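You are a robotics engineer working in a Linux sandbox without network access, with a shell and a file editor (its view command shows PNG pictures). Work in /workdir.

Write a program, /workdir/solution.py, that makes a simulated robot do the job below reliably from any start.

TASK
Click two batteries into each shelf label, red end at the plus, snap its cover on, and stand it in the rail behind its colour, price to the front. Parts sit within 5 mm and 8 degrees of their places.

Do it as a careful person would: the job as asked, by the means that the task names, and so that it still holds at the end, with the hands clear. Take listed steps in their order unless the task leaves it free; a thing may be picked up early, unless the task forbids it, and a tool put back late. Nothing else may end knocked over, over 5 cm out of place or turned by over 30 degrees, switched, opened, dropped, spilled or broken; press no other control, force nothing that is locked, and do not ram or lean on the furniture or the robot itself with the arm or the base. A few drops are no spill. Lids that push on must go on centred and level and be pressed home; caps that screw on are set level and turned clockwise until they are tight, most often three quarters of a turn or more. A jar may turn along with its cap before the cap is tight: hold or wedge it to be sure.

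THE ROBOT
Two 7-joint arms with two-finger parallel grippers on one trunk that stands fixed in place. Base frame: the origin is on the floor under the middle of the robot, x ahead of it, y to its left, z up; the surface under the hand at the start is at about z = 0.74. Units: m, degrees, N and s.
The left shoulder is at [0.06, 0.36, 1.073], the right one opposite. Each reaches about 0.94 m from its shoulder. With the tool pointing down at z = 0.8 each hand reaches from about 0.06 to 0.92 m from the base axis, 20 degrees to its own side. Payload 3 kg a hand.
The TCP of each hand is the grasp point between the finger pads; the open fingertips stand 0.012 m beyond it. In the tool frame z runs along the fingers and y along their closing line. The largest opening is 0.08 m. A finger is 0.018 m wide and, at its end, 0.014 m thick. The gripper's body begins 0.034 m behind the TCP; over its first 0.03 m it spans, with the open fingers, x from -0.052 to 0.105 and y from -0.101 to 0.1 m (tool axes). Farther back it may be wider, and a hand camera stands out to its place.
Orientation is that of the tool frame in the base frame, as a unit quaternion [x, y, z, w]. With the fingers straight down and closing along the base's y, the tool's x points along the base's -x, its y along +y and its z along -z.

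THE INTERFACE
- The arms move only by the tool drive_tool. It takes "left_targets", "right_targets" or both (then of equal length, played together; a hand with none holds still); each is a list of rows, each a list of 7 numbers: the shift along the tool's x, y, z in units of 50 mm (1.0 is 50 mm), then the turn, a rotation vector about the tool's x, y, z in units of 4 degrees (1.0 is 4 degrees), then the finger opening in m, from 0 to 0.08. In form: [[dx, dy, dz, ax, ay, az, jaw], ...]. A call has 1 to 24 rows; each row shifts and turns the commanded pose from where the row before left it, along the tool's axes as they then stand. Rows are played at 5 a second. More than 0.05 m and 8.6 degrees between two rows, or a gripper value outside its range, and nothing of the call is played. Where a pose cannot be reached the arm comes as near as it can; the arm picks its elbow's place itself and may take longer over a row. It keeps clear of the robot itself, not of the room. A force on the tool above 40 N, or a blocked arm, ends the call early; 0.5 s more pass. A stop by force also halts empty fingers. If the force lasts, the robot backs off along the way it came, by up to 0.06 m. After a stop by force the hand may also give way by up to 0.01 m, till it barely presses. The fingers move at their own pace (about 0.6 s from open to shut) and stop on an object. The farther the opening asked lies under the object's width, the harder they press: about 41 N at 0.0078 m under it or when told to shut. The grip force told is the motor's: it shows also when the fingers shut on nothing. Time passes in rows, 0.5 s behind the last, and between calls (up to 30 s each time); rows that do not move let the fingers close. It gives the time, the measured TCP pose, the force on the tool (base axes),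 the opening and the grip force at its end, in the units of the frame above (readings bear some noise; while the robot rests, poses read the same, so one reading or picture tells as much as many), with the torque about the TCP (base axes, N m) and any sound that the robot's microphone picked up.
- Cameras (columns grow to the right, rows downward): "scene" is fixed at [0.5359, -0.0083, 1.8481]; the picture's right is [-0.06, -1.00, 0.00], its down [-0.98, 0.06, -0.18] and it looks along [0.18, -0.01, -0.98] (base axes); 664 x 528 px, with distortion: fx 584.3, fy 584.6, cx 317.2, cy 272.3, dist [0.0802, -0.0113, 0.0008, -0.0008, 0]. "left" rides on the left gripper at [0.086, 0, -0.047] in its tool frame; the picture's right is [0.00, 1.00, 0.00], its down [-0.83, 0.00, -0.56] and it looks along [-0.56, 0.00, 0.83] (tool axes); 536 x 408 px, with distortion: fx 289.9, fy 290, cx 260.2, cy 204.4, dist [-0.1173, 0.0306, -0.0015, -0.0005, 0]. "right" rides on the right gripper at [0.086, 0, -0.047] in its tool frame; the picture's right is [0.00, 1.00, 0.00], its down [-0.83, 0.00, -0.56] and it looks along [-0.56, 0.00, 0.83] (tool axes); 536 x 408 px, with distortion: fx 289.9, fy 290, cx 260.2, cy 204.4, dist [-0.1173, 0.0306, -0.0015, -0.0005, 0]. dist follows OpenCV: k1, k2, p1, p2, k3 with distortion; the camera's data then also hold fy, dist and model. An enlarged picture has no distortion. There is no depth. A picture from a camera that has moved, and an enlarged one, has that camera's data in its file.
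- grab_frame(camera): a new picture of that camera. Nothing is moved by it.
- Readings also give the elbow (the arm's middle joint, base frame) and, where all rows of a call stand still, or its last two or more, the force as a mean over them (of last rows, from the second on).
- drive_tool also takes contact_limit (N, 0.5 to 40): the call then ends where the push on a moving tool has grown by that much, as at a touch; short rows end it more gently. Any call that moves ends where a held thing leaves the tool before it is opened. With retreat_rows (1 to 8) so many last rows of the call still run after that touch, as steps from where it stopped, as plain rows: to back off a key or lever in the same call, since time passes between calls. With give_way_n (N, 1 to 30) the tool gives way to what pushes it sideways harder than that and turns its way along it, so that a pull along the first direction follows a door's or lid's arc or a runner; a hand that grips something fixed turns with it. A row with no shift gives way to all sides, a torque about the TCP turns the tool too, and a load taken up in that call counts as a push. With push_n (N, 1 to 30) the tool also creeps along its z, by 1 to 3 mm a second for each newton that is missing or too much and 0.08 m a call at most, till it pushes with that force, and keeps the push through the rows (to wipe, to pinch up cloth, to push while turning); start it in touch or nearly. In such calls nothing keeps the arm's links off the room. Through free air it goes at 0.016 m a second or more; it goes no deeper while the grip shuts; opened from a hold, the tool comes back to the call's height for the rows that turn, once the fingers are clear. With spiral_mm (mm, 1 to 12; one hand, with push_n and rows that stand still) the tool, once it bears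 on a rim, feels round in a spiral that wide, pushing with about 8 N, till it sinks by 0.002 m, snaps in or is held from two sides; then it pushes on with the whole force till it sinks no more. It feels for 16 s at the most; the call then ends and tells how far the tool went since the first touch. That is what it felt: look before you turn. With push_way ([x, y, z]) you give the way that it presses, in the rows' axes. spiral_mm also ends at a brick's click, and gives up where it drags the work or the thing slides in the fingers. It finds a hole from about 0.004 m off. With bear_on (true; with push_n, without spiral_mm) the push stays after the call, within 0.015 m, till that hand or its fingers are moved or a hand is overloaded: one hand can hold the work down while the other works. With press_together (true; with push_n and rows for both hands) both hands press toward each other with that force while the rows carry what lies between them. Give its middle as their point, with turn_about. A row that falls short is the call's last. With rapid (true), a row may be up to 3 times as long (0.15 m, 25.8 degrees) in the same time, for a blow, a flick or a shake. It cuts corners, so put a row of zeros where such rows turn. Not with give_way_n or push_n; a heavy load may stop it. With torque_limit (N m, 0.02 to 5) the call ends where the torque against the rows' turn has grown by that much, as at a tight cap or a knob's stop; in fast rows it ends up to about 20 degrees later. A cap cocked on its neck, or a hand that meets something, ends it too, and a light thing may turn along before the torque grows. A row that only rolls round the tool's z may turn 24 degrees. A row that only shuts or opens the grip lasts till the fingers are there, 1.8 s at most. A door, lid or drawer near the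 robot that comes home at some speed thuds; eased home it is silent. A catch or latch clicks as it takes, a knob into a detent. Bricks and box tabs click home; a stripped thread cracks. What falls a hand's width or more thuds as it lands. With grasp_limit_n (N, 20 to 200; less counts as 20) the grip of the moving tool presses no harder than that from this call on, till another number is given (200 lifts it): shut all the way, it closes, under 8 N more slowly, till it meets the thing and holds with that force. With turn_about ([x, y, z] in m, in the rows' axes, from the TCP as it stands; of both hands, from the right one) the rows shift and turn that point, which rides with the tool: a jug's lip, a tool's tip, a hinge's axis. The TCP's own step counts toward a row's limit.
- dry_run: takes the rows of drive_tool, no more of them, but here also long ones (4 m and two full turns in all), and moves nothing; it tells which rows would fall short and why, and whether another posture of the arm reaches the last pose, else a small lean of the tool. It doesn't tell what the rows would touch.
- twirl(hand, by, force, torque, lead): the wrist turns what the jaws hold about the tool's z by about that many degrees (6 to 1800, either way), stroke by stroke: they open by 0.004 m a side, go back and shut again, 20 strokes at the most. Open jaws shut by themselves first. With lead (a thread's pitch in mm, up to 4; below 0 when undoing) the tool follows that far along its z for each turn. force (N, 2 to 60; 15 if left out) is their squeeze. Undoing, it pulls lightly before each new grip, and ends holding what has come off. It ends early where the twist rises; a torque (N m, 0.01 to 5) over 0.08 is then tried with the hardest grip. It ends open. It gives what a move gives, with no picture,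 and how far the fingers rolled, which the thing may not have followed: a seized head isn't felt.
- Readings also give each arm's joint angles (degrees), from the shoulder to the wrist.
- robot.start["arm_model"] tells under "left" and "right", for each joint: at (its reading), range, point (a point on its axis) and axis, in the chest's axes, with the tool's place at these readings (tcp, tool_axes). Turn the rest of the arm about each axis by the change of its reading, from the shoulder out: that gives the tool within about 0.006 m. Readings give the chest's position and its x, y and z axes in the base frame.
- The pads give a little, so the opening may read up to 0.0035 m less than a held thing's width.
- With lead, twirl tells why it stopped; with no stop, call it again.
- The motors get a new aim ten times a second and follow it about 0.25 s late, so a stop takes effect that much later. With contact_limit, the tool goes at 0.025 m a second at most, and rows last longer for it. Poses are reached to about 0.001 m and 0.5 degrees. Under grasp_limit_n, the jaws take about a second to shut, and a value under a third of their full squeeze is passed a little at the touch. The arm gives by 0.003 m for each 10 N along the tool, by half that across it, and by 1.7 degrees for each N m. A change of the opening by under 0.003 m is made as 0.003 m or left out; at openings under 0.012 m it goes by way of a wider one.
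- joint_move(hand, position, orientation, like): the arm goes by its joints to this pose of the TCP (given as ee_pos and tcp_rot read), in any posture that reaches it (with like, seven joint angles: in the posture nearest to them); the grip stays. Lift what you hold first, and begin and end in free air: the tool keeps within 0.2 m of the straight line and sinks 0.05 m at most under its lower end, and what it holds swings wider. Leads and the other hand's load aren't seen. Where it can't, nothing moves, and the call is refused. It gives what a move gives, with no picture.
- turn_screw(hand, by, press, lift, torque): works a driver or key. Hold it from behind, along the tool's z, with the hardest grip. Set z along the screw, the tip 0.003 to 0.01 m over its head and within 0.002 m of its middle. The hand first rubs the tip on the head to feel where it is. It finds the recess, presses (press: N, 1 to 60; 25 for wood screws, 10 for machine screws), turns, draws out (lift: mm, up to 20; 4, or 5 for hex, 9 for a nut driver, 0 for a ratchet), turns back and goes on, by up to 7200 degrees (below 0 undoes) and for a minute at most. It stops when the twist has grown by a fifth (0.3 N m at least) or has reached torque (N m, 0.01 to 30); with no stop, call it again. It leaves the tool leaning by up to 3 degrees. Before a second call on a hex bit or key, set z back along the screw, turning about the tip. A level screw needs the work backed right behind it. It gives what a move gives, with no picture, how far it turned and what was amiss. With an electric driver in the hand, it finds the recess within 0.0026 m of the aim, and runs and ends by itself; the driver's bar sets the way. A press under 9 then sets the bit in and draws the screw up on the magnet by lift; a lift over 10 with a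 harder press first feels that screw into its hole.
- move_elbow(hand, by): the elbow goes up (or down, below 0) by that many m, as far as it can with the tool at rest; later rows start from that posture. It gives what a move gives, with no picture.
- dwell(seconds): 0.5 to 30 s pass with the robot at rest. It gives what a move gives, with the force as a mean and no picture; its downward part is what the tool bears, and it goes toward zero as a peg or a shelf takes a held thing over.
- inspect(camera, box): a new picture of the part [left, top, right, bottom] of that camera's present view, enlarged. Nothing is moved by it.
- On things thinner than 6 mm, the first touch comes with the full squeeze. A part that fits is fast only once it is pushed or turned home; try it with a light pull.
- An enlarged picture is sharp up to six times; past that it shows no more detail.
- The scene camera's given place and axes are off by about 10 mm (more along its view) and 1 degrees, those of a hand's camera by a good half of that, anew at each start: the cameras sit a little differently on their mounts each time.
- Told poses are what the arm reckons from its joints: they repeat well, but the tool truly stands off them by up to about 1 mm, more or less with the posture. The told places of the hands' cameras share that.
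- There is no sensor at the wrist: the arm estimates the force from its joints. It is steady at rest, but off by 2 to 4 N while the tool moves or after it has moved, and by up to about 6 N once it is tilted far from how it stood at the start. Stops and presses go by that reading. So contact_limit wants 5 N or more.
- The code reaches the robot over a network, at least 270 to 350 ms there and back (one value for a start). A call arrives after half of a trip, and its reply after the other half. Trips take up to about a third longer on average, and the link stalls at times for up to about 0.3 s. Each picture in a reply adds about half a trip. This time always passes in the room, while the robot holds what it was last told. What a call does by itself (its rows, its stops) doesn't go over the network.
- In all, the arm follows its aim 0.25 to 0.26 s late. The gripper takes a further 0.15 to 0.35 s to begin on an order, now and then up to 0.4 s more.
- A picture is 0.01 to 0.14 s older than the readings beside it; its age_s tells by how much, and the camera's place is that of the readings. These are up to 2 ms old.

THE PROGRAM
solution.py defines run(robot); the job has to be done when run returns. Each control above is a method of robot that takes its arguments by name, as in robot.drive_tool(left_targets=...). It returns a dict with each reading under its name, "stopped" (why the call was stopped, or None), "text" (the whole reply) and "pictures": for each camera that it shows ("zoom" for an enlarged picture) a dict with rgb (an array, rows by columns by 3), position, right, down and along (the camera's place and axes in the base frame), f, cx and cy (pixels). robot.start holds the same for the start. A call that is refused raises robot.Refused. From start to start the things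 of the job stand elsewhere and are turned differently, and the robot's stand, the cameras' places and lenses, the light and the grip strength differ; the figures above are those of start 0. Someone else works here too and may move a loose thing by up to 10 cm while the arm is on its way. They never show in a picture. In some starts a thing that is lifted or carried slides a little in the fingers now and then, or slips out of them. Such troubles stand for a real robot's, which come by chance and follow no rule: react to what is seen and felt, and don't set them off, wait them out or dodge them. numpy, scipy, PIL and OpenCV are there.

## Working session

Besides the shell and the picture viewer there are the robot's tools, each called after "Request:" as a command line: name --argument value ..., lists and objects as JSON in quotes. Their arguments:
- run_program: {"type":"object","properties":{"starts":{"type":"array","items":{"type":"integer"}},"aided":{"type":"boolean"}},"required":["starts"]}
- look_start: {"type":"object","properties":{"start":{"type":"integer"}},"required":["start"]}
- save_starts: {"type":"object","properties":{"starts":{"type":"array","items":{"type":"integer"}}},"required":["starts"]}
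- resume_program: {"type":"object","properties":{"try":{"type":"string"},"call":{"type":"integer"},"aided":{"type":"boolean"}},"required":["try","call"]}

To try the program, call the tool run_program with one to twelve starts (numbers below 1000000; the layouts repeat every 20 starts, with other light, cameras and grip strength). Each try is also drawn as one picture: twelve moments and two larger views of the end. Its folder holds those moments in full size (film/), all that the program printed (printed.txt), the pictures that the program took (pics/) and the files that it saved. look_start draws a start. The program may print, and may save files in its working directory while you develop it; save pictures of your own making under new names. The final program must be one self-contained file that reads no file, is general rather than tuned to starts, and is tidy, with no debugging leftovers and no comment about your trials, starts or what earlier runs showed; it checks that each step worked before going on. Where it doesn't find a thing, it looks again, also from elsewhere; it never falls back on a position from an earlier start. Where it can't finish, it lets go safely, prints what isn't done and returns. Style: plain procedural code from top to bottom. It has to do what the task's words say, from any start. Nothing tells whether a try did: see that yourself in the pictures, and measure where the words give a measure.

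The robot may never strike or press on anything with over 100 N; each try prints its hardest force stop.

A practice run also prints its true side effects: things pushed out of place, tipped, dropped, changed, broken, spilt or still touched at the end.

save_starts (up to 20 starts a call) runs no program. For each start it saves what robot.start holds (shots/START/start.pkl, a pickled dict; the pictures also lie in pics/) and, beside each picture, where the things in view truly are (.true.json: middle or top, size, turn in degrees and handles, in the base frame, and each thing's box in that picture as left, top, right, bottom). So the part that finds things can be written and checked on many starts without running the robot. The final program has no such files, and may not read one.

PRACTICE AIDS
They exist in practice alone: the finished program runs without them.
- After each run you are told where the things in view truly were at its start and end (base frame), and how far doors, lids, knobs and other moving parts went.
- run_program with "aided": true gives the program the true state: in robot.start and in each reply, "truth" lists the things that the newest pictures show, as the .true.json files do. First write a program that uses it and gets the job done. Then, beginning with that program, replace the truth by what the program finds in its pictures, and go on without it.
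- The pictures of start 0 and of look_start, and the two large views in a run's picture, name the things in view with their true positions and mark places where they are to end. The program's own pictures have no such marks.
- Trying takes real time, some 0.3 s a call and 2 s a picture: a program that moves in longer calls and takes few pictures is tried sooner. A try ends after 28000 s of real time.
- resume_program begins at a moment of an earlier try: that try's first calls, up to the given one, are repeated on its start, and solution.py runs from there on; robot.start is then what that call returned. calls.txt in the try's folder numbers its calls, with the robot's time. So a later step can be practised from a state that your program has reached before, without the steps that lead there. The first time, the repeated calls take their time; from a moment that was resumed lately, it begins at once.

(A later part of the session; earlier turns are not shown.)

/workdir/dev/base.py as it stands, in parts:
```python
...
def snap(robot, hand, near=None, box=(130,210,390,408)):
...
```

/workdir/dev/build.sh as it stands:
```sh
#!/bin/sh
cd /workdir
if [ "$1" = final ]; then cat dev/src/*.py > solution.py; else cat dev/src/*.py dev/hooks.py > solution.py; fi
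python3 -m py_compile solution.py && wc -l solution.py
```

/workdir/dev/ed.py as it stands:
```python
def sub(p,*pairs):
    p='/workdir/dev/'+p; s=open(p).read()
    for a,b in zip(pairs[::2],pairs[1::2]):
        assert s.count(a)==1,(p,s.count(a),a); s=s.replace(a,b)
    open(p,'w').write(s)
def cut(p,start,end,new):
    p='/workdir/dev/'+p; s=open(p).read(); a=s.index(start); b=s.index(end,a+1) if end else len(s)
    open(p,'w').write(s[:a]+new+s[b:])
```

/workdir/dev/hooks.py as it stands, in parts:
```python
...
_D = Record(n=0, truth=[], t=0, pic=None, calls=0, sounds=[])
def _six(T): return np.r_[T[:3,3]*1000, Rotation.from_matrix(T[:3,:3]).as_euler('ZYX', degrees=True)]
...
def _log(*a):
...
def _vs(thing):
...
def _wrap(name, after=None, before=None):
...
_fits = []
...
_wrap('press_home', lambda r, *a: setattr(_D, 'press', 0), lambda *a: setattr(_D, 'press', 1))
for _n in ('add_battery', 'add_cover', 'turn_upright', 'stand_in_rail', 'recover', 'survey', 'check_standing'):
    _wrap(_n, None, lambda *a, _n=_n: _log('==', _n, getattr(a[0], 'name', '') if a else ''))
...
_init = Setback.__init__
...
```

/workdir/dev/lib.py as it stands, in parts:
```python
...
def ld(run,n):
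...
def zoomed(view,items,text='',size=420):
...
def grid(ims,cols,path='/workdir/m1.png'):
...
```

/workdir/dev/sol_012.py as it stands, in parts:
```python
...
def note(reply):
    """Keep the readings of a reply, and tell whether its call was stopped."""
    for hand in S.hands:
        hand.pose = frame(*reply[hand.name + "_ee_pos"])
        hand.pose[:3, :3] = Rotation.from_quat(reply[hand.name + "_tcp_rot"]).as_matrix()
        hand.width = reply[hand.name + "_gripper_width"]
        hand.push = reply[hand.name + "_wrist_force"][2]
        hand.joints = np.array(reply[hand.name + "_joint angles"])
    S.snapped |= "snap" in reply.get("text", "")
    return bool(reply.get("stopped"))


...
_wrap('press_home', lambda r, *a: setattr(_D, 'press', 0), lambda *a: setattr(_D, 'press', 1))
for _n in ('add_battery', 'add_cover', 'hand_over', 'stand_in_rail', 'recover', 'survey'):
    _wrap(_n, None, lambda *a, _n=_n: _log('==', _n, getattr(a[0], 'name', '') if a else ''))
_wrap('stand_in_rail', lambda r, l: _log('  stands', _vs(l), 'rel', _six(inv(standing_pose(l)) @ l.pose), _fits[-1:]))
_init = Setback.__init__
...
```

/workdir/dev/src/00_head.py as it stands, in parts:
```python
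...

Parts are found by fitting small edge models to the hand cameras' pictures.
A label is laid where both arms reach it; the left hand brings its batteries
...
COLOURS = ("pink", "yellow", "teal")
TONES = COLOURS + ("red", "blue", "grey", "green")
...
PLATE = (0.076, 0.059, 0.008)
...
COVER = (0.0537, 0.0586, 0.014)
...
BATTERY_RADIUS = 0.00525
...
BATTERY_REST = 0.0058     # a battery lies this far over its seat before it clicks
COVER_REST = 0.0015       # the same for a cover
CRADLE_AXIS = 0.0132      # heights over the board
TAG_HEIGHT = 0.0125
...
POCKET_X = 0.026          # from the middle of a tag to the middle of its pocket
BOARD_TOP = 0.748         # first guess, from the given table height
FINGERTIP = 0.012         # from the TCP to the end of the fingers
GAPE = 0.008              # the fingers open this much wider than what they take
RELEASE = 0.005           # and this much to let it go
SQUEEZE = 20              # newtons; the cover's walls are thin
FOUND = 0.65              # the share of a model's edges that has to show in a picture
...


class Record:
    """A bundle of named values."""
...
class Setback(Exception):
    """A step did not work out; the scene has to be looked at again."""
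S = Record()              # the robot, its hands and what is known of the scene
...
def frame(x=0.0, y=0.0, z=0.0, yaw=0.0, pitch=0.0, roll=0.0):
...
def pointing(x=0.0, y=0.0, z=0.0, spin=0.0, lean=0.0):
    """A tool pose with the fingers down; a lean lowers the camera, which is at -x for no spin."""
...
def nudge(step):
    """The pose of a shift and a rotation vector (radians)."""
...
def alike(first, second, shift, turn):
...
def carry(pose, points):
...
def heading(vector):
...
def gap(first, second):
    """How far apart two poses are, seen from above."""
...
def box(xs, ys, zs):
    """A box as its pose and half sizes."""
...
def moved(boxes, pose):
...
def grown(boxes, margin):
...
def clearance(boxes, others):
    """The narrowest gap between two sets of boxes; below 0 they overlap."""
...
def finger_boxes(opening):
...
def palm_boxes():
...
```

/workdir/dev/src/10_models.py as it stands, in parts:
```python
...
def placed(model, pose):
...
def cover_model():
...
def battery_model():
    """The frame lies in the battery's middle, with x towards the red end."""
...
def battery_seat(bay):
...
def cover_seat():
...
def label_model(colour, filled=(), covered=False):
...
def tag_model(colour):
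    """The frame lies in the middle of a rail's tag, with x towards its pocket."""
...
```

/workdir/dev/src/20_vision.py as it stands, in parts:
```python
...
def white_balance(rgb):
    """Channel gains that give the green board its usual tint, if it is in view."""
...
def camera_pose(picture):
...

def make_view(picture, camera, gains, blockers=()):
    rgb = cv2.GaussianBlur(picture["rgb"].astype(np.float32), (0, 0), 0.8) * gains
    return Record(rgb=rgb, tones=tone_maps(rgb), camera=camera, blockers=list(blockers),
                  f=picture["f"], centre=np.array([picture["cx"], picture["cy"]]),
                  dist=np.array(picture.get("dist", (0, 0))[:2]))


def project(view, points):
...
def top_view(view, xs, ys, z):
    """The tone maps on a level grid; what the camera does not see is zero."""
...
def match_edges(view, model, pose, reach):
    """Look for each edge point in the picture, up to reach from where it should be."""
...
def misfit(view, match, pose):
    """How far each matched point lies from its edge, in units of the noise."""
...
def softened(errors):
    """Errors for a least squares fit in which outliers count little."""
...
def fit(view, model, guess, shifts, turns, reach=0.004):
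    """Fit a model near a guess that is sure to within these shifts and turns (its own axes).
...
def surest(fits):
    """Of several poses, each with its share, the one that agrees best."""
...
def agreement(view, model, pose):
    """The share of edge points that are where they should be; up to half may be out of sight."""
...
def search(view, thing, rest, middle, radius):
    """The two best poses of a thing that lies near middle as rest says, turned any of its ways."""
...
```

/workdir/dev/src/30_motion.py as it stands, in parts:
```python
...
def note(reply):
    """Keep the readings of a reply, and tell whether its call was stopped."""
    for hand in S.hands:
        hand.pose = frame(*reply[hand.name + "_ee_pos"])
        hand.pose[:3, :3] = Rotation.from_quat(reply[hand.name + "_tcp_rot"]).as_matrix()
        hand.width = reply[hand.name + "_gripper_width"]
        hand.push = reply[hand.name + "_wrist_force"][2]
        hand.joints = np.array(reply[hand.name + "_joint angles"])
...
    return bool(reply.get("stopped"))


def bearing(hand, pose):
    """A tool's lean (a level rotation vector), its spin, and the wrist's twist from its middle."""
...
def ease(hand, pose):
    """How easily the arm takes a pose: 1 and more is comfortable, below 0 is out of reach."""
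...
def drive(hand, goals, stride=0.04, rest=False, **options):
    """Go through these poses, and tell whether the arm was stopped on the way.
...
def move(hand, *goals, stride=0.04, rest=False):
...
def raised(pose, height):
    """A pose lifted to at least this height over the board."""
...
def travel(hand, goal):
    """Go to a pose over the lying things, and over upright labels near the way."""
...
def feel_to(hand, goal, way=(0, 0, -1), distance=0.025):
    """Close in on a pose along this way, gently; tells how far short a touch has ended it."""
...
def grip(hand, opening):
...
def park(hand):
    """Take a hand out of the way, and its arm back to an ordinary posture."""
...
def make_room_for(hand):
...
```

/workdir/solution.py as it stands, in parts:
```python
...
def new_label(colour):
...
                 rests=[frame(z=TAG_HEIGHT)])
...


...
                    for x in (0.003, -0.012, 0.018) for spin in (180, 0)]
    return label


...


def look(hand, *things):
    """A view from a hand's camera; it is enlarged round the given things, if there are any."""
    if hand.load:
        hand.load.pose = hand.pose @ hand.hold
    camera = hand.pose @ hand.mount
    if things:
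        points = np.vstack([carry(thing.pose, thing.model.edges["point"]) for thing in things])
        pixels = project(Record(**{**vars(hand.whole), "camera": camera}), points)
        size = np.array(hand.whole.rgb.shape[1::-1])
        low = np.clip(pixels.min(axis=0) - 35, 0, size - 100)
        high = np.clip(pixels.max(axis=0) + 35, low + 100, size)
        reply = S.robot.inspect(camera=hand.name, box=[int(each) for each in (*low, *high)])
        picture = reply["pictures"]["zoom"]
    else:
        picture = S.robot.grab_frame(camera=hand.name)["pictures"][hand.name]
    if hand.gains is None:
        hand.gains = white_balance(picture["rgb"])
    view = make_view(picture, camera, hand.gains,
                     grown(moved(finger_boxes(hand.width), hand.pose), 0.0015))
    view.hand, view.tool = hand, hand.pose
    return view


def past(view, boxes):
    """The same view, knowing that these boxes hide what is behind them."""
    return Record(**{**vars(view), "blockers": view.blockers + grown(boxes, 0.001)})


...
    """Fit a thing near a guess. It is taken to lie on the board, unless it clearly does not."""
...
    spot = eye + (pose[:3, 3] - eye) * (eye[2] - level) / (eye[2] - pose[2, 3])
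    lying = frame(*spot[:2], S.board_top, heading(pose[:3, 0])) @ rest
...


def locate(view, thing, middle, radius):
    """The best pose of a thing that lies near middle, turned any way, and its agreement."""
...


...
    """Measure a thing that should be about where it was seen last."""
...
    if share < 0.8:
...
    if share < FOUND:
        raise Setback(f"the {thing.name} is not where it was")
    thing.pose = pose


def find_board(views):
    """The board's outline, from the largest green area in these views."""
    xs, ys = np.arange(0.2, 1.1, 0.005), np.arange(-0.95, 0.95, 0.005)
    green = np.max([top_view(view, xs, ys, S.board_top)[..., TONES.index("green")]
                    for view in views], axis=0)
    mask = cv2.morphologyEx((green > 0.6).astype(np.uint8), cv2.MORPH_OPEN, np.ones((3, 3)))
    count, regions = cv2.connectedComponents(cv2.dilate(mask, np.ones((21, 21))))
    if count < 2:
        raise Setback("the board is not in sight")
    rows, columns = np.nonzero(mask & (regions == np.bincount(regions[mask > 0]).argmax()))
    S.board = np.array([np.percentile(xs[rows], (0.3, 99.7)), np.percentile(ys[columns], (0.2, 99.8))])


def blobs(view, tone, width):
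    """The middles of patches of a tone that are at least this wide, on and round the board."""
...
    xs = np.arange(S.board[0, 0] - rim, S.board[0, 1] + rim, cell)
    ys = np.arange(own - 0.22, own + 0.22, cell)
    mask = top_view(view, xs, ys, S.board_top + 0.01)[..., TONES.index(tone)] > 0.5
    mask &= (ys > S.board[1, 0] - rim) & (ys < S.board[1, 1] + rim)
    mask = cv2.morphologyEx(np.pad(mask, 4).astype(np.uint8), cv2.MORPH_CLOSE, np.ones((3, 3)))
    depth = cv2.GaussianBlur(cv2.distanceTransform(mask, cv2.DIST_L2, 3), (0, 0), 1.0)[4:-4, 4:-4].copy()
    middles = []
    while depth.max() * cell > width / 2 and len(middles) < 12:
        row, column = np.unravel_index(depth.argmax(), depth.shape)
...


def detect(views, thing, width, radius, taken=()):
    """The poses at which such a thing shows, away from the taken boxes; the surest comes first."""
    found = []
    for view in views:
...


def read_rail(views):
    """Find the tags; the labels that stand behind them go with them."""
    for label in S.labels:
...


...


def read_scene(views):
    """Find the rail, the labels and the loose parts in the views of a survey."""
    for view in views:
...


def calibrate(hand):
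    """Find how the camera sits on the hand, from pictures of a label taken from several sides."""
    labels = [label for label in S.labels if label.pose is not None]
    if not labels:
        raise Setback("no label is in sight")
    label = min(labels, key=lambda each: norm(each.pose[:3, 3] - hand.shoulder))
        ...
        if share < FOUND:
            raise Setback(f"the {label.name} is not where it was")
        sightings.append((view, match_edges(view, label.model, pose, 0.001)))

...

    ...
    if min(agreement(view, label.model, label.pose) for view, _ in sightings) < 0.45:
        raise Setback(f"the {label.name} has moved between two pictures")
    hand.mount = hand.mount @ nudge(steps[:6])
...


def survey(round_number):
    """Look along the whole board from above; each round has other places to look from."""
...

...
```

```bash
cd /workdir/dev; cat > src/40_scene.py <<'EOF'


# --------------------------------------------------------------------- scene
# A thing has a pose, a model, the ways it can lie on the board ("rests"), how
# far it can be turned either way, and the ways to take it from above
# ("grasps", each with the width it has there).

def new_battery(pose=None):
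    return Record(name="battery", tone="blue", pose=pose, model=battery_model(), turn=180,
                  rests=[frame(z=CRADLE_AXIS), frame(z=BATTERY_RADIUS)],
                  grasps=[(pointing(x, 0, 0.0096, spin), 2 * BATTERY_RADIUS)
                          for x in (0, 0.008, -0.008) for spin in (0, 180)])


def new_cover(pose=None):
    return Record(name="cover", tone="grey", pose=pose, model=cover_model(), turn=90,
                  rests=[frame()],
                  grasps=[(pointing(z=0.0152, spin=spin), COVER[1 if spin % 180 == 0 else 0])
                          for spin in (0, 180, 90, 270)])


def new_label(colour):
    tag = Record(name=f"{colour} tag", tone=colour, pose=None, model=tag_model(colour), turn=48,
                 rests=[frame(z=TAG_HEIGHT)])
    label = Record(name=f"{colour} label", tone=colour, pose=None, turn=180, rests=[frame()],
                   tag=tag, done=False)
    return equip(label, [], False)


def equip(label, filled, covered):
    """Note which parts a label has; its looks and its grasps follow from that."""
    label.filled, label.covered = filled, covered
    label.model = label_model(label.tone, filled, covered)
    label.grasps = [(pointing(x, 0, 0.0172 if covered else 0.0143, spin), PLATE[1])
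                    for x in (0.003, -0.012, 0.018) for spin in (180, 0)]
    return label


def standing_pose(label):
    return label.tag.pose @ frame(POCKET_X - PLATE[2] / 2, 0, PLATE[0] / 2 - 0.0005, pitch=90)


def upright(label):
    return label.pose is not None and label.pose[2, 0] < -0.8


def known_things():
    things = S.labels + [label.tag for label in S.labels] + S.batteries + S.covers
    return [thing for thing in things if thing.pose is not None]


def bulk(thing):
    return moved(thing.model.boxes, thing.pose)


def obstacles(*ignored):
    return S.cradles + [each for thing in known_things() if thing not in ignored for each in bulk(thing)]


def plain_view(picture):
    """The view of a picture, with the camera where the picture says it is."""
    return make_view(picture, camera_pose(picture), white_balance(picture["rgb"]))


def look(hand, *things):
    """A view from a hand's camera; it is enlarged round the given things, if there are any."""
    if hand.load:
        hand.load.pose = hand.pose @ hand.hold
    camera = hand.pose @ hand.mount
    if things:
        points = np.vstack([carry(thing.pose, thing.model.edges["point"]) for thing in things])
        pixels = project(Record(**{**vars(hand.whole), "camera": camera}), points)
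        size = np.array(hand.whole.rgb.shape[1::-1])
        low = np.clip(pixels.min(axis=0) - 35, 0, size - 100)
        high = np.clip(pixels.max(axis=0) + 35, low + 100, size)
        reply = S.robot.inspect(camera=hand.name, box=[int(each) for each in (*low, *high)])
        picture = reply["pictures"]["zoom"]
    else:
        picture = S.robot.grab_frame(camera=hand.name)["pictures"][hand.name]
    if hand.gains is None:
        hand.gains = white_balance(picture["rgb"])
    view = make_view(picture, camera, hand.gains,
                     grown(moved(finger_boxes(hand.width), hand.pose), 0.0015))
    view.hand, view.tool = hand, hand.pose
    return view


def past(view, boxes):
    """The same view, knowing that these boxes hide what is behind them."""
    return Record(**{**vars(view), "blockers": view.blockers + grown(boxes, 0.001)})


def measure(view, thing, guess):
    """Fit a thing near a guess. It is taken to lie on the board, unless it clearly does not."""
    pose, share = fit(view, thing.model, guess, (0.01, 0.01, 0.006),
                      (0 if thing.name == "battery" else 6, 6, 8))
    rest = min(thing.rests, key=lambda each: abs(S.board_top + each[2, 3] - pose[2, 3]))
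    eye, level = view.camera[:3, 3], S.board_top + rest[2, 3]
    spot = eye + (pose[:3, 3] - eye) * (eye[2] - level) / (eye[2] - pose[2, 3])
    lying = frame(*spot[:2], S.board_top, heading(pose[:3, 0])) @ rest
    lying, lying_share = fit(view, thing.model, lying, (0.005, 0.005, 0), (0, 0, 5), 0.002)
    if lying_share > share - (0.3 if pose[2, 3] < level else 0.15):
        return lying, lying_share
    return pose, share


def locate(view, thing, middle, radius):
    """The best pose of a thing that lies near middle, turned any way, and its agreement."""
    return surest(measure(view, thing, pose) for rest in thing.rests
                  for pose in search(view, thing, rest, middle, radius))


def sight(view, thing):
    """Measure a thing that should be about where it was seen last."""
    view = past(view, [each for other in known_things() if other is not thing
                       and gap(other.pose, thing.pose) < 0.1 for each in bulk(other)])
    pose, share = measure(view, thing, thing.pose)
    if share < 0.8:
        pose, share = surest([(pose, share), locate(view, thing, thing.pose[:3, 3], 0.03)])
    if share < FOUND:
        raise Setback(f"the {thing.name} is not where it was")
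    thing.pose = pose


def find_board(views):
    """The board's outline, from the largest green area in these views."""
    xs, ys = np.arange(0.2, 1.1, 0.005), np.arange(-0.95, 0.95, 0.005)
    green = np.max([top_view(view, xs, ys, S.board_top)[..., TONES.index("green")]
                    for view in views], axis=0)
    mask = cv2.morphologyEx((green > 0.6).astype(np.uint8), cv2.MORPH_OPEN, np.ones((3, 3)))
    count, regions = cv2.connectedComponents(cv2.dilate(mask, np.ones((21, 21))))
    if count < 2:
        raise Setback("the board is not in sight")
    rows, columns = np.nonzero(mask & (regions == np.bincount(regions[mask > 0]).argmax()))
    S.board = np.array([np.percentile(xs[rows], (0.3, 99.7)), np.percentile(ys[columns], (0.2, 99.8))])


def blobs(view, tone, width):
    """The middles of patches of a tone that are at least this wide, on and round the board."""
    cell, rim, own = 0.002, 0.0 if tone == "grey" else 0.06, view.camera[1, 3]
    xs = np.arange(S.board[0, 0] - rim, S.board[0, 1] + rim, cell)
    ys = np.arange(own - 0.22, own + 0.22, cell)
    mask = top_view(view, xs, ys, S.board_top + 0.01)[..., TONES.index(tone)] > 0.5
    mask &= (ys > S.board[1, 0] - rim) & (ys < S.board[1, 1] + rim)
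    mask = cv2.morphologyEx(np.pad(mask, 4).astype(np.uint8), cv2.MORPH_CLOSE, np.ones((3, 3)))
    depth = cv2.GaussianBlur(cv2.distanceTransform(mask, cv2.DIST_L2, 3), (0, 0), 1.0)[4:-4, 4:-4].copy()
    middles = []
    while depth.max() * cell > width / 2 and len(middles) < 12:
        row, column = np.unravel_index(depth.argmax(), depth.shape)
        middles.append(np.array([xs[row], ys[column]]))
        cv2.circle(depth, (int(column), int(row)), int((0.02 + width) / cell), 0, -1)
    return [middle for middle in middles if abs(middle[1] - own) < 0.17]


def detect(views, thing, width, radius, taken=()):
    """The poses at which such a thing shows, away from the taken boxes; the surest comes first."""
    found = []
    for view in views:
        for middle in blobs(view, thing.tone, width):
            spot = [(frame(*middle, S.board_top + 0.01), np.full(3, 0.004))]
            if not (taken and clearance(spot, taken) < 0) and not any(
                    share > 0.85 and norm(pose[:2, 3] - middle) < radius for pose, share in found):
                found.append(locate(view, thing, middle, radius))
    poses = []
    for pose, share in sorted(found, key=lambda each: -each[1]):
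        if share > FOUND and all(gap(pose, other) > width + 0.005 for other in poses):
            poses.append(pose)
    return poses


def read_rail(views):
    """Find the tags; the labels that stand behind them go with them."""
    for label in S.labels:
        for pose in detect(views, label.tag, 0.008, 0.03)[:1]:
            label.tag.pose = pose
        if label.done:
            label.pose = standing_pose(label)


def find_label(views, label):
    """Find a lying label; one that does not show with its cover may have lost it."""
    for covered in (True, False) if label.covered else (False,):
        for pose in detect(views, equip(new_label(label.tone), label.filled, covered), 0.008, 0.04):
            equip(label, label.filled, covered)
            return pose
    return None


def read_scene(views):
    """Find the rail, the labels and the loose parts in the views of a survey."""
    for view in views:
        view.camera = view.tool @ view.hand.mount
    read_rail(views)
    for label in S.labels:
        if not label.done:
            label.pose = find_label(views, label)
    S.batteries, S.covers = [], []
    bare = [label for label in S.labels if not label.covered]
    covers = detect(views, new_cover(), 0.03, 0.025, obstacles(*bare))
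    seated = [label.pose @ battery_seat(bay) for label in bare if label.pose is not None
              for bay in label.filled]
    S.covers = [new_cover(pose) for pose in covers]
    S.batteries = [new_battery(pose) for pose in detect(views, new_battery(), 0.004, 0.02)
                   if all(gap(pose, seat) > 0.008 for seat in seated)]


def calibrate(hand):
    """Find how the camera sits on the hand, from pictures of a label taken from several sides."""
    labels = [label for label in S.labels if label.pose is not None]
    if not labels:
        raise Setback("no label is in sight")
    label = min(labels, key=lambda each: norm(each.pose[:3, 3] - hand.shoulder))
    way = label.pose[:3, 3] - hand.shoulder
    outward = frame(*label.pose[:2, 3], S.board_top, yaw=heading(way),
                    pitch=np.interp(norm(way[:2]), (0.5, 0.78), (14, -16)))
    make_room_for(hand)
    sightings = []
    for aside, distance, spin, lean in ((0.07, 0.13, 0, 0), (-0.07, 0.13, 0, 0), (0, 0.085, 0, -18),
                                        (0, 0.09, 0, 18), (0, 0.07, 80, 0), (0, 0.07, -80, 0)):
        travel(hand, outward @ frame(pitch=-lean) @ pointing(0, aside, distance, spin))
        view = look(hand, label)
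        pose, share = surest(fit(view, label.model, guess, (0.01,) * 3, (2, 2, 8))
                             for guess in search(view, label, frame(), label.pose[:3, 3], 0.03))
        if share < FOUND:
            raise Setback(f"the {label.name} is not where it was")
        sightings.append((view, match_edges(view, label.model, pose, 0.001)))

    def errors(steps):
        off = [steps[:3] / 0.02, steps[3:6] / 0.05]
        for view, match in sightings:
            view.camera = view.tool @ hand.mount @ nudge(steps[:6])
            off.append(softened(misfit(view, match, pose @ nudge(steps[6:]))[match.found]))
        return np.concatenate(off)

    steps = least_squares(errors, np.zeros(12), x_scale=0.001).x
    errors(steps)
    label.pose = pose @ nudge(steps[6:])
    if min(agreement(view, label.model, label.pose) for view, _ in sightings) < 0.45:
        raise Setback(f"the {label.name} has moved between two pictures")
    hand.mount = hand.mount @ nudge(steps[:6])
    hand.level = label.pose[2, 3]
    S.board_top = np.mean([each.level for each in S.hands if each.level])


def survey(round_number):
    """Look along the whole board from above; each round has other places to look from."""
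    if S.board is None:
        find_board([plain_view(S.robot.grab_frame(camera=name)["pictures"][name])
                    for name in ("scene", "left", "right")])
    back, aside, spin = ((0.10, 0.0, 0), (0.06, 0.04, 15), (0.13, -0.04, -15))[round_number % 3]
    x, y = S.board.mean(axis=1)
    views = []
    for hand, offset in ((S.left, 0.33), (S.left, 0.11), (S.right, -0.11), (S.right, -0.33)):
        make_room_for(hand)
        hand.opening = 0.08
        travel(hand, pointing(x - back, y + offset + aside, S.board_top + 0.2, spin))
        views.append(look(hand))
    find_board(views)
    read_scene(views)
    for hand in (S.right, S.left):
        if hand.level is None:
            calibrate(hand)
            read_scene(views)
EOF
cat > src/50_steps.py <<'EOF'


# ------------------------------------------------------------------ handling

def fit_for(hand, pose, opening, others):
    """How well a hand can work at a pose, by reach and room; below 0 it cannot."""
    room = clearance(moved(finger_boxes(opening) + palm_boxes(), pose), others)
    return min(1.0, ease(hand, pose), room / 0.003)


def best_way(things, seats, hands, grasps=None):
    """The hand and grasp that best take one of these things to one of these seats."""
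    best = Record(score=-np.inf, margin=-np.inf)
    for thing in things:
        others = obstacles(thing)
        for hand in hands:
            for order, (grasp, width) in enumerate(grasps or thing.grasps):
                goal = thing.pose @ grasp
                taking = fit_for(hand, goal, width + GAPE, others)
                for seat in seats if taking > best.score else ():
                    margin = min(taking, fit_for(hand, seat @ grasp, width + RELEASE, others))
                    spins = [bearing(hand, pose)[1] for pose in (hand.pose, goal, seat @ grasp)]
                    effort = (gap(thing.pose, seat) + norm(goal[:3, 3] - hand.shoulder)
                              + np.abs(np.diff(spins)).sum() / 3000
                              + 10 * (1 + (seat @ grasp)[2, 2]) + order // 2 / 10)
                    if margin - effort > best.score:
                        best = Record(score=margin - effort, margin=margin, hand=hand, thing=thing,
                                      grasp=grasp, width=width, seat=seat)
    return best


def viewpoint(goal):
    """From here the camera sees what lies at a goal, also past what the hand holds."""
    return frame(z=0.055) @ goal @ frame(-0.025)


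def examine(hand, thing, goal):
    """Measure a thing from close by, and return the view."""
    hand.opening = 0.08
    travel(hand, viewpoint(goal))
    view = look(hand, thing)
    sight(view, thing)
    return view


def pick_up(things, seats, hands, grasps=None):
    """Take the thing that is best brought to one of the seats; returns the way chosen."""
    way = best_way(things, seats, hands, grasps)
    for _ in range(3):
        if way.margin < 0:
            raise Setback(f"no hand can take the {things[0].name}")
        hand, thing, goal = way.hand, way.thing, way.thing.pose @ way.grasp
        make_room_for(hand)
        examine(hand, thing, goal)
        way = best_way([thing], seats, hands, grasps)
        if way.margin >= 0 and way.hand is hand and alike(goal, thing.pose @ way.grasp, 0.02, 20):
            break
    else:
        raise Setback(f"the {thing.name} does not stay in one place")
    take(hand, thing, way.grasp, way.width, (0, 0, -1))
    thing.origin = thing.pose
    if thing.name == "battery" and abs(thing.pose[2, 3] - S.board_top - CRADLE_AXIS) < 0.001:
        S.cradles += moved([box((-0.012, 0.012), (-0.009, 0.009), (-CRADLE_AXIS, -0.005))], thing.pose)
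    move(hand, frame(z=0.02) @ hand.pose, stride=0.008)
    return way


def take(hand, thing, grasp, width, way):
    hand.opening = width + GAPE
    if feel_to(hand, thing.pose @ grasp, way) > 0.002:
        raise Setback(f"the fingers met something on the way to the {thing.name}")
    grip(hand, 0.0)
    if not width - 0.004 < hand.width < width + 0.002:
        grip(hand, width + GAPE)
        raise Setback(f"the fingers did not close on the {thing.name}")
    hand.load, hand.hold, hand.span = thing, inv(grasp), width


def check_load(hand, view):
    """Measure how the held thing sits between the fingers."""
    thing = hand.load
    if hand.width < hand.span - 0.005:
        raise Setback(f"the {thing.name} has slipped out")
    model = placed(thing.model, hand.hold)
    pose, share = fit(view, model, view.tool, (0.003, 0.0003, 0.001), (0.3, 3, 0.3))
    if share < 0.8:
        slid = surest(fit(view, model, view.tool @ frame(x, pitch=pitch),
                          (0.004, 0.0003, 0.003), (0.3, 6, 0.3))
                      for x in (-0.006, 0, 0.006) for pitch in (-10, 0, 10))
        pose, share = slid if slid[1] > share + 0.1 else (pose, share)
    if share < 0.35:
        raise Setback(f"the {thing.name} does not sit in the fingers as it should")
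    hand.hold = inv(view.tool) @ pose @ hand.hold
    thing.pose = view.tool @ hand.hold


def let_go(hand):
    hand.load.pose = hand.pose @ hand.hold
    hand.load = None
    grip(hand, hand.span + RELEASE)


def set_down(hand, seat):
    """Lower the held thing to just over its seat, and let it go there."""
    thing, goal = hand.load, frame(z=0.0008) @ seat @ inv(hand.hold)
    if ease(hand, goal) < -0.2 or feel_to(hand, goal) > 0.003:
        raise Setback(f"the {thing.name} cannot be set down")
    let_go(hand)
    thing.pose = seat
    move(hand, frame(z=0.016) @ hand.pose, stride=0.006)


def press_home(hand, home, way_in):
    """Press with shut fingers towards their pose at home, harder each time, until there is a snap."""
    hand.opening = 0.0
    move(hand, frame(z=way_in + 0.003) @ home, rest=True)
    unloaded = hand.push
    drive(hand, [frame(z=-0.004) @ home], 0.0012)
    for _ in range(7):
        if S.snapped or hand.push - unloaded > 30:
            break
        drive(hand, [frame(z=hand.pose[2, 3] - home[2, 3] - 0.0022) @ home], 0.0012)
    drive(hand, [frame(z=0.02) @ hand.pose], 0.008)


def pass_on(label, giver, taker, grasp):
    """One hand holds a label tipped in the air, and the other takes it from there."""
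    meeting = frame(min(label.origin[0, 3], label.tag.pose[0, 3] - 0.13),
                    np.clip(label.origin[1, 3], -0.3, 0.1), S.board_top + 0.12, yaw=90, pitch=55)
    travel(giver, meeting @ inv(giver.hold))
    label.pose = giver.pose @ giver.hold
    taker.opening = 0.08
    travel(taker, meeting @ grasp @ frame(z=-0.06))
    view = past(look(taker, label), moved(finger_boxes(giver.width), giver.pose))
    label.pose, share = surest(
        fit(view, label.model, label.pose @ frame(pitch=pitch), (0.005,) * 3, (3, 5, 3), 0.006)
        for pitch in (0, -10, 10))
    if share < FOUND:
        raise Setback(f"the {label.name} is not in the {giver.name} hand as it should be")
    take(taker, label, grasp, PLATE[1], (label.pose @ grasp)[:3, 2])
    giver.load = None
    grip(giver, PLATE[1] + 2 * GAPE)
    move(giver, giver.pose @ frame(z=-0.08), stride=0.02)
    park(giver)


def by_the_head(hand):
    return hand.load is not None and abs(hand.hold[2, 0]) > 0.6


def recover():
    """Lift the hands, put back what they still hold, and take them out of the way."""
    for hand in S.hands:
        if hand.load and hand.width < hand.span - 0.005:
            hand.load = None
        if not hand.parked and hand.pose[2, 2] < -0.8:
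            drive(hand, [raised(hand.pose, 0.16 if by_the_head(hand) else 0.067)], 0.015)
        elif not hand.parked and not hand.load:
            drive(hand, [hand.pose @ frame(z=-0.06)], 0.015)
    if by_the_head(S.right):
        pass_on(S.right.load, S.right, S.left, S.right.load.grasps[0][0])
    for hand in sorted(S.hands, key=lambda each: each.load is not None):
        if hand.load:
            goal = frame(z=0.001) @ hand.load.origin @ inv(hand.hold)
            travel(hand, viewpoint(goal))
            feel_to(hand, goal)
            let_go(hand)
            move(hand, frame(z=0.016) @ hand.pose, stride=0.006)
        park(hand)


# ------------------------------------------------------------------- the job

def comfort(place, others):
    """How well a label at this place suits the work on it; below 0 it does not."""
    zone = [box((-0.060, 0.045), (-0.052, 0.052), (0.002, 0.045)),
            box((-0.125, 0.110), (-0.108, 0.108), (0.045, 0.1))]
    margins = [clearance(moved(zone, place), others) / 0.01,
               min(*(place[:2, 3] - S.board[:, 0]), *(S.board[:, 1] - place[:2, 3])) / 0.03 - 1.7,
               ease(S.right, place @ pointing(z=0.02))]
    margins += [ease(S.left, place @ pointing(z=0.02, spin=spin)) for spin in (90, 180, 270)]
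    return min(margins)


def lies_well(label):
    if label.covered:
        return best_way([label], [label.pose], [S.left], label.grasps[:1]).margin > 0.3
    return comfort(label.pose, obstacles(label)) >= 0


def clear_place_for(label):
    """The best way to lay a label where both hands can work on it."""
    others = obstacles(label)
    places = [frame(x, y, S.board_top, yaw)
              for x in np.arange(S.board[0, 0] + 0.06, S.board[0].mean(), 0.02)
              for y in np.arange(S.board[1].mean() - 0.16, S.board[1].mean() + 0.22, 0.02)
              for yaw in (90, 60, 120)]
    comforts = [comfort(place, others) for place in places]
    merits = [min(each, 1.5) - gap(place, label.pose) - abs(heading(place[:3, 0]) - 90) / 100
              for each, place in zip(comforts, places)]
    for index in np.argsort(merits)[::-1][:60]:
        way = best_way([label], [places[index]], S.hands)
        if way.margin > 0.3 and comforts[index] > 0.2:
            return way
    return None


def choose_label():
    """The label to work on next, laid out for the work if need be."""
    labels = [label for label in S.labels
              if not label.done and label.pose is not None and label.tag.pose is not None]
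    if not labels:
        raise Setback("a label or its tag is not in sight")
    labels.sort(key=lambda label: (-len(label.filled) - label.covered, -label.pose[1, 3]))
    for label in labels:
        if lies_well(label):
            return label
        way = clear_place_for(label)
        if way:
            way = pick_up([label], [way.seat], S.hands)
            travel(way.hand, viewpoint(way.seat @ way.grasp))
            check_load(way.hand, look(way.hand, label))
            set_down(way.hand, way.seat)
            return label
    return labels[0]


def add_part(label, parts, seats, top, way_in):
    """Lay one of the loose parts over a seat of the label, and press it home."""
    if not parts:
        raise Setback("a part is not in sight")
    S.snapped = False
    way = pick_up(parts, [label.pose @ frame(z=way_in) @ seat for seat in seats], S.hands)
    hand, part, seat = way.hand, way.thing, inv(label.pose) @ way.seat
    travel(hand, viewpoint(way.seat @ way.grasp))
    view = look(hand, part, label)
    check_load(hand, view)
    sight(view, label)
    set_down(hand, label.pose @ seat)
    home = pointing(*part.pose[:2, 3], label.pose[2, 3] + top + FINGERTIP, bearing(hand, hand.pose)[1])
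    press_home(hand, home, way_in)
    if not S.snapped:
        raise Setback(f"the {part.name} did not snap in")
    parts.remove(part)
    return hand, home


def check_parts(hand, label, home):
    """Look at a label, and strike off the parts that it is seen to lack."""
    view = examine(hand, label, home)
    share = agreement(view, label.model, label.pose)
    for filled in ([0, 1], [0], [1], []):
        if (set(filled) <= set(label.filled)
                and agreement(view, label_model(label.tone, filled), label.pose) > share + 0.1):
            equip(label, filled, False)
            raise Setback(f"a part has come off the {label.name}")


def add_battery(label):
    bay = min({0, 1} - set(label.filled))
    seats = [battery_seat(bay) @ frame(roll=roll) for roll in (0, 12, -12)]
    hand, home = add_part(label, S.batteries, seats, PLATE[2] + 2 * BATTERY_RADIUS, BATTERY_REST)
    check_parts(hand, equip(label, label.filled + [bay], False), home)


def add_cover(label):
    seats = [cover_seat() @ frame(yaw=yaw) for yaw in (0, 180)]
    hand, home = add_part(label, S.covers, seats, PLATE[2] + COVER[2], COVER_REST)
    check_parts(hand, equip(label, label.filled, True), home)


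def head_grasp(label):
    """How the right hand holds a label for the rail; it leans more the farther it has to reach."""
    distance = norm(standing_pose(label)[:2, 3] - S.right.shoulder[:2])
    lean = np.interp(distance, (0.72, 0.77, 0.81, 0.87), (12, 15, 22, 33))
    return frame(-0.029, 0, 0.006, pitch=-90) @ pointing(lean=lean)


def turn_upright(label):
    """The left hand lifts a label by its sides, and passes its head to the right hand."""
    pick_up([label], [label.pose], [S.left], label.grasps[:1])
    S.popped = False
    pass_on(label, S.left, S.right, head_grasp(label))
    if S.popped:
        raise Setback(f"a part has come off the {label.name}")


def find_pocket(label):
    """Find the rail again from well in front of it, then bring the label over its pocket."""
    hand, tag = S.right, label.tag
    move(hand, frame(*-0.07 * tag.pose[:2, 0], 0.09) @ standing_pose(label) @ inv(hand.hold),
         stride=0.025, rest=True)
    view = look(hand)
    read_rail([past(view, bulk(label))])
    goal = standing_pose(label) @ inv(hand.hold)
    move(hand, frame(*-0.04 * tag.pose[:2, 0], 0.04) @ goal, frame(z=0.028) @ goal,
         stride=0.02, rest=True)
    view = look(hand, label, tag)
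    check_load(hand, view)
    sight(view, tag)


def stand_in_rail(label):
    hand = S.right
    find_pocket(label)
    goal = frame(z=0.001) @ standing_pose(label) @ inv(hand.hold)
    if feel_to(hand, goal, distance=0.02) > 0.003:
        note(S.robot.drive_tool(right_targets=[[0, 0, 0, 0, 0, 0, hand.opening]] * 2,
                                push_n=6, spiral_mm=3, push_way=(-hand.pose[2, :3]).tolist()))
    if hand.pose[2, 3] - goal[2, 3] > 0.003:
        raise Setback(f"the {label.name} does not go into its pocket")
    let_go(hand)
    move(hand, hand.pose @ frame(z=-0.025), stride=0.008)


def check_standing(label):
    """Look at a pocket from in front, and note whether its label stands in it."""
    hand, tag = S.right, label.tag
    label.pose, label.done, hand.opening = standing_pose(label), True, 0.08
    make_room_for(hand)
    travel(hand, label.pose @ head_grasp(label) @ frame(z=-0.072))
    view = look(hand, label, tag)
    sight(view, tag)
    pose, share = fit(past(view, bulk(tag)), label.model, standing_pose(label), (0.003,) * 3, (2, 4, 2))
    if share < FOUND or not alike(pose, standing_pose(label), 0.0045, 7):
        label.done = False
        raise Setback(f"the {label.name} does not stand in the rail")


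def work():
    for label in S.labels:
        if label.covered and label.pose is None and label.tag.pose is not None:
            check_standing(label)
    while not all(label.done for label in S.labels):
        label = choose_label()
        while len(label.filled) < 2:
            add_battery(label)
        if not label.covered:
            add_cover(label)
        turn_upright(label)
        stand_in_rail(label)
        check_standing(label)
    for label in S.labels:
        check_standing(label)


def begin(robot):
    S.robot, S.board, S.board_top, S.snapped, S.popped = robot, None, BOARD_TOP, False, False
    S.left, S.right = S.hands = [
        Record(name=name, side=side, shoulder=np.array([0.06, 0.36 * side, 1.073]), opening=0.08,
               load=None, parked=False, level=None, gains=None)
        for name, side in (("left", 1), ("right", -1))]
    S.labels = [new_label(colour) for colour in COLOURS]
    S.batteries, S.covers, S.cradles = [], [], []
    note(robot.start)
    for hand in S.hands:
        hand.first_joints, hand.whole = hand.joints, plain_view(robot.start["pictures"][hand.name])
        hand.mount = inv(hand.pose) @ hand.whole.camera


def finish():
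    """Leave the hands empty and clear; what cannot be put back is lowered to the board."""
    try:
        recover()
    except (Setback, S.robot.Refused):
        for hand in S.hands:
            if hand.load:
                drive(hand, [frame(z=S.board_top - hand.pose[2, 3]) @ hand.pose], 0.005, contact_limit=6)
                let_go(hand)
            drive(hand, [raised(hand.pose, 0.2)], 0.015)


def run(robot):
    begin(robot)
    for round_number in range(ROUNDS):
        try:
            if round_number:
                recover()
            survey(round_number)
            work()
            break
        except (Setback, robot.Refused) as setback:
            print(f"Looking again: {setback}.")
    finish()
    for label in S.labels:
        if not label.done:
            print(f"Not done: the {label.name} has {len(label.filled)} batteries and "
                  f"{'its' if label.covered else 'no'} cover, and does not stand in the rail.")
EOF
python3 - <<'EOF'
exec(open('/workdir/dev/ed.py').read())
sub('src/00_head.py','FOUND = 0.65              # the share of a model\'s edges that has to show in a picture\n','FOUND = 0.65              # the share of a model\'s edges that has to show in a picture\nROUNDS = 12               # how often the scene is looked at anew before giving up\n')
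sub('src/30_motion.py','''    S.snapped |= "snap" in reply.get("text", "")
''','''    heard = [line for line in reply.get("text", "").splitlines() if "heard" in line]
    S.snapped |= any("snap" in line for line in heard)
    S.popped |= any("pop" in line for line in heard)
''')
sub('hooks.py',"'hand_over', 'stand_in_rail', 'recover', 'survey'","'turn_upright', 'stand_in_rail', 'recover', 'survey', 'check_standing'",
"_wrap('stand_in_rail', lambda r, l: _log('  stands', _vs(l), 'rel', _six(inv(standing_pose(l)) @ l.pose), _fits[-1:]))",
"_wrap('fit', lambda r, *a, **k: setattr(_D, 'fit', r[0]))\n_wrap('check_standing', lambda r, l: _log('  stands', _vs(l), 'rel', _six(inv(standing_pose(l)) @ _D.fit), _fits[-1:]))\n_wrap('pass_on', None, lambda *a: _log('  pass', a[1].name, '->', a[2].name))\n_wrap('take', None, lambda h, t, *a: _log('  take', _vs(t), _fits[-3:]) if S.left.load or S.right.load else None)")
EOF
grep -h "heard" ../runs/012_start13/log.txt | cut -c1-200 | head; sh build.sh
```

```text
[72 152s]   * drive_tool ['left_targets'] None ['heard: snap']
[95 188s]   * drive_tool ['left_targets'] None ['heard: snap']
[137 261s]   * drive_tool ['right_targets'] None ['heard: snap']
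[161 304s]   * drive_tool ['left_targets'] None ['heard: pop']
[227 429s]   * drive_tool ['left_targets'] None ['heard: thud']
[228 431s]   * drive_tool ['right_targets'] None ['heard: thud, thud']
[252 474s]   * drive_tool ['left_targets'] None ['heard: snap']
[275 512s]   * drive_tool ['left_targets'] None ['heard: snap']
[301 554s]   * drive_tool ['right_targets'] None ['heard: snap']
[380 693s]   * drive_tool ['left_targets'] None ['heard: snap']
1323 solution.py
```

```bash
cd /workdir/dev; python3 - <<'EOF'
exec(open('/workdir/dev/ed.py').read())
sub('src/50_steps.py','''    label.pose, label.done, hand.opening = standing_pose(label), True, 0.08
''','''    label.pose, label.done, hand.opening = standing_pose(label), False, 0.08
''','frame(z=-0.072))','frame(0.02, 0, -0.072))','''        label.done = False
        raise Setback(f"the {label.name} does not stand in the rail")
''','''        raise Setback(f"the {label.name} does not stand in the rail")
    label.done = True
''')
EOF
cat > t15.py <<'EOF'
exec(open('lib.py').read())
import re
for r in ((12,13),(12,0),(12,10)):
    L=open('/workdir/runs/%03d_start%d/log.txt'%r).read().split('\n'); last=None
    for l in L:
        m=re.search(r'\] look (\d+)',l)
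        if m: last=int(m.group(1))
        if 'sight battery' in l:
            p=np.array([float(x) for x in re.search(r'battery \[([^\]]*)\]',l).group(1).split()])
            v=ld(r,last); T=frame(*p[:3]/1000,p[3]); b=new_battery(); out=[]
            eye=v.camera[:3,3]
            for dz in (0,-0.008):
                G=T.copy(); G[:3,3]=eye+(T[:3,3]-eye)*(eye[2]-T[2,3]-dz)/(eye[2]-T[2,3]); G=G@frame(0.001,0.001,0,2)
                fp,fs=fit(v,b.model,G,(0.01,0.01,0.006),(0,6,8)); q,s=measure(v,b,G)
                out+= ['free %.1f %.2f -> %.1f %.2f'%((fp[2,3]-S.board_top)*1000,fs,(q[2,3]-S.board_top)*1000,s)]
            print(r,last,out)
EOF
python3 t15.py
```

```text
(12, 13) 19 ['free 11.0 0.94 -> 13.2 0.85', 'free 10.8 0.94 -> 13.2 0.85']
(12, 13) 23 ['free 11.3 0.97 -> 13.2 0.83', 'free 11.1 0.97 -> 13.2 0.83']
(12, 13) 52 ['free 11.8 0.97 -> 13.2 0.86', 'free 11.6 0.97 -> 13.2 0.86']
(12, 13) 58 ['free 11.8 0.97 -> 13.2 0.85', 'free 11.5 0.97 -> 13.2 0.85']
(12, 13) 62 ['free 11.6 0.92 -> 13.2 0.85', 'free 11.4 0.92 -> 13.2 0.85']
(12, 13) 79 ['free 11.7 0.97 -> 13.2 0.86', 'free 11.4 0.97 -> 13.2 0.86']
(12, 0) 19 ['free 10.9 0.95 -> 13.2 0.88', 'free 10.5 0.95 -> 13.2 0.88']
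(12, 0) 23 ['free 11.5 0.95 -> 13.2 0.88', 'free 11.2 0.95 -> 13.2 0.88']
(12, 0) 40 ['free 10.9 0.92 -> 13.2 0.77', 'free 10.6 0.92 -> 13.2 0.77']
(12, 0) 44 ['free 11.2 0.95 -> 13.2 0.95', 'free 10.9 0.95 -> 13.2 0.95']
(12, 0) 61 ['free 11.0 0.95 -> 13.2 0.80', 'free 10.7 0.95 -> 13.2 0.80']
(12, 0) 65 ['free 11.3 0.94 -> 13.2 0.89', 'free 11.0 0.94 -> 13.2 0.89']
(12, 10) 19 ['free 11.3 0.94 -> 13.2 0.88', 'free 11.0 0.94 -> 13.2 0.88']
(12, 10) 23 ['free 11.5 0.94 -> 13.2 0.95', 'free 11.2 0.94 -> 13.2 0.95']
(12, 10) 40 ['free 11.2 0.95 -> 13.2 0.83', 'free 10.9 0.95 -> 13.2 0.83']
(12, 10) 44 ['free 11.2 0.95 -> 13.2 0.88', 'free 10.9 0.95 -> 13.2 0.88']
```

```bash
cd /workdir/dev; cat > t16.py <<'EOF'
exec(open('lib.py').read())
import re
res=[];ims=[]
for r in ((12,13),(12,0),(12,10)):
    L=open('/workdir/runs/%03d_start%d/log.txt'%r).read().split('\n'); last=None
    for l in L:
        m=re.search(r'\] look (\d+)',l)
        if m: last=int(m.group(1))
        if 'sight battery' in l:
            p=np.array([float(x) for x in re.search(r'battery \[([^\]]*)\]',l).group(1).split()])
            v=ld(r,last); T=frame(*p[:2]/1000,S.board_top+CRADLE_AXIS,p[3]); b=new_battery()
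            T,s=fit(v,b.model,T,(0.005,0.005,0),(0,0,5),0.002)
            m=match_edges(v,b.model,T,0.0015); e=misfit(v,m,T)*m.noise; sc=v.f/((T[:3,3]-v.camera[:3,3])@v.camera[:3,2])/1000
            x=m.points[:,0]*1000; ok=m.found
            # positive = model lies outside of the picture's edge
            g=lambda k:(np.median(e[k&ok])/sc if (k&ok).any() else np.nan)
            res.append([g(x<-21.9),g(x>21.9),g((np.abs(x)<21.5)&(x<9)),g((np.abs(x)<21.5)&(x>10)),(S.board_top-0.748)*1000])
            print(r,last,np.array(res[-1]),round(sc,1))
            if len(ims)<6 and len(res)%3==0: ims.append(zoomed(v,[(b.model,T)],str(last),400))
print(np.nanmean(res,0)); grid(ims,3)
EOF
python3 t16.py
```

```text
(12, 13) 19 [ 0.72  0.3   0.12  0.07 -0.08] 5.4
(12, 13) 23 [ 0.8   0.25  0.12  0.13 -0.08] 5.7
(12, 13) 52 [ 0.62  0.3   0.07  0.11 -0.08] 5.7
(12, 13) 58 [ 0.67  0.31  0.08  0.12 -0.08] 5.7
(12, 13) 62 [ 0.66  0.27  0.1   0.02 -0.08] 5.6
(12, 13) 79 [ 0.66  0.32  0.07  0.09 -0.08] 5.6
(12, 0) 19 [ 0.65  0.29  0.14  0.06 -0.28] 5.6
(12, 0) 23 [ 0.62  0.25  0.11  0.12 -0.28] 5.6
(12, 0) 40 [ 0.75  0.21  0.12  0.13 -0.28] 5.5
(12, 0) 44 [ 0.54  0.2   0.15  0.06 -0.28] 5.2
(12, 0) 61 [ 0.75  0.26  0.13  0.14 -0.28] 5.5
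(12, 0) 65 [ 0.63  0.24  0.11  0.07 -0.28] 5.5
(12, 10) 19 [0.64 0.13 0.11 0.1  0.68] 5.6
(12, 10) 23 [0.42 0.36 0.1  0.12 0.68] 5.6
(12, 10) 40 [0.66 0.21 0.09 0.14 0.68] 5.3
(12, 10) 44 [0.65 0.16 0.11 0.08 0.68] 5.6
[0.65 0.25 0.11 0.1  0.04]
```

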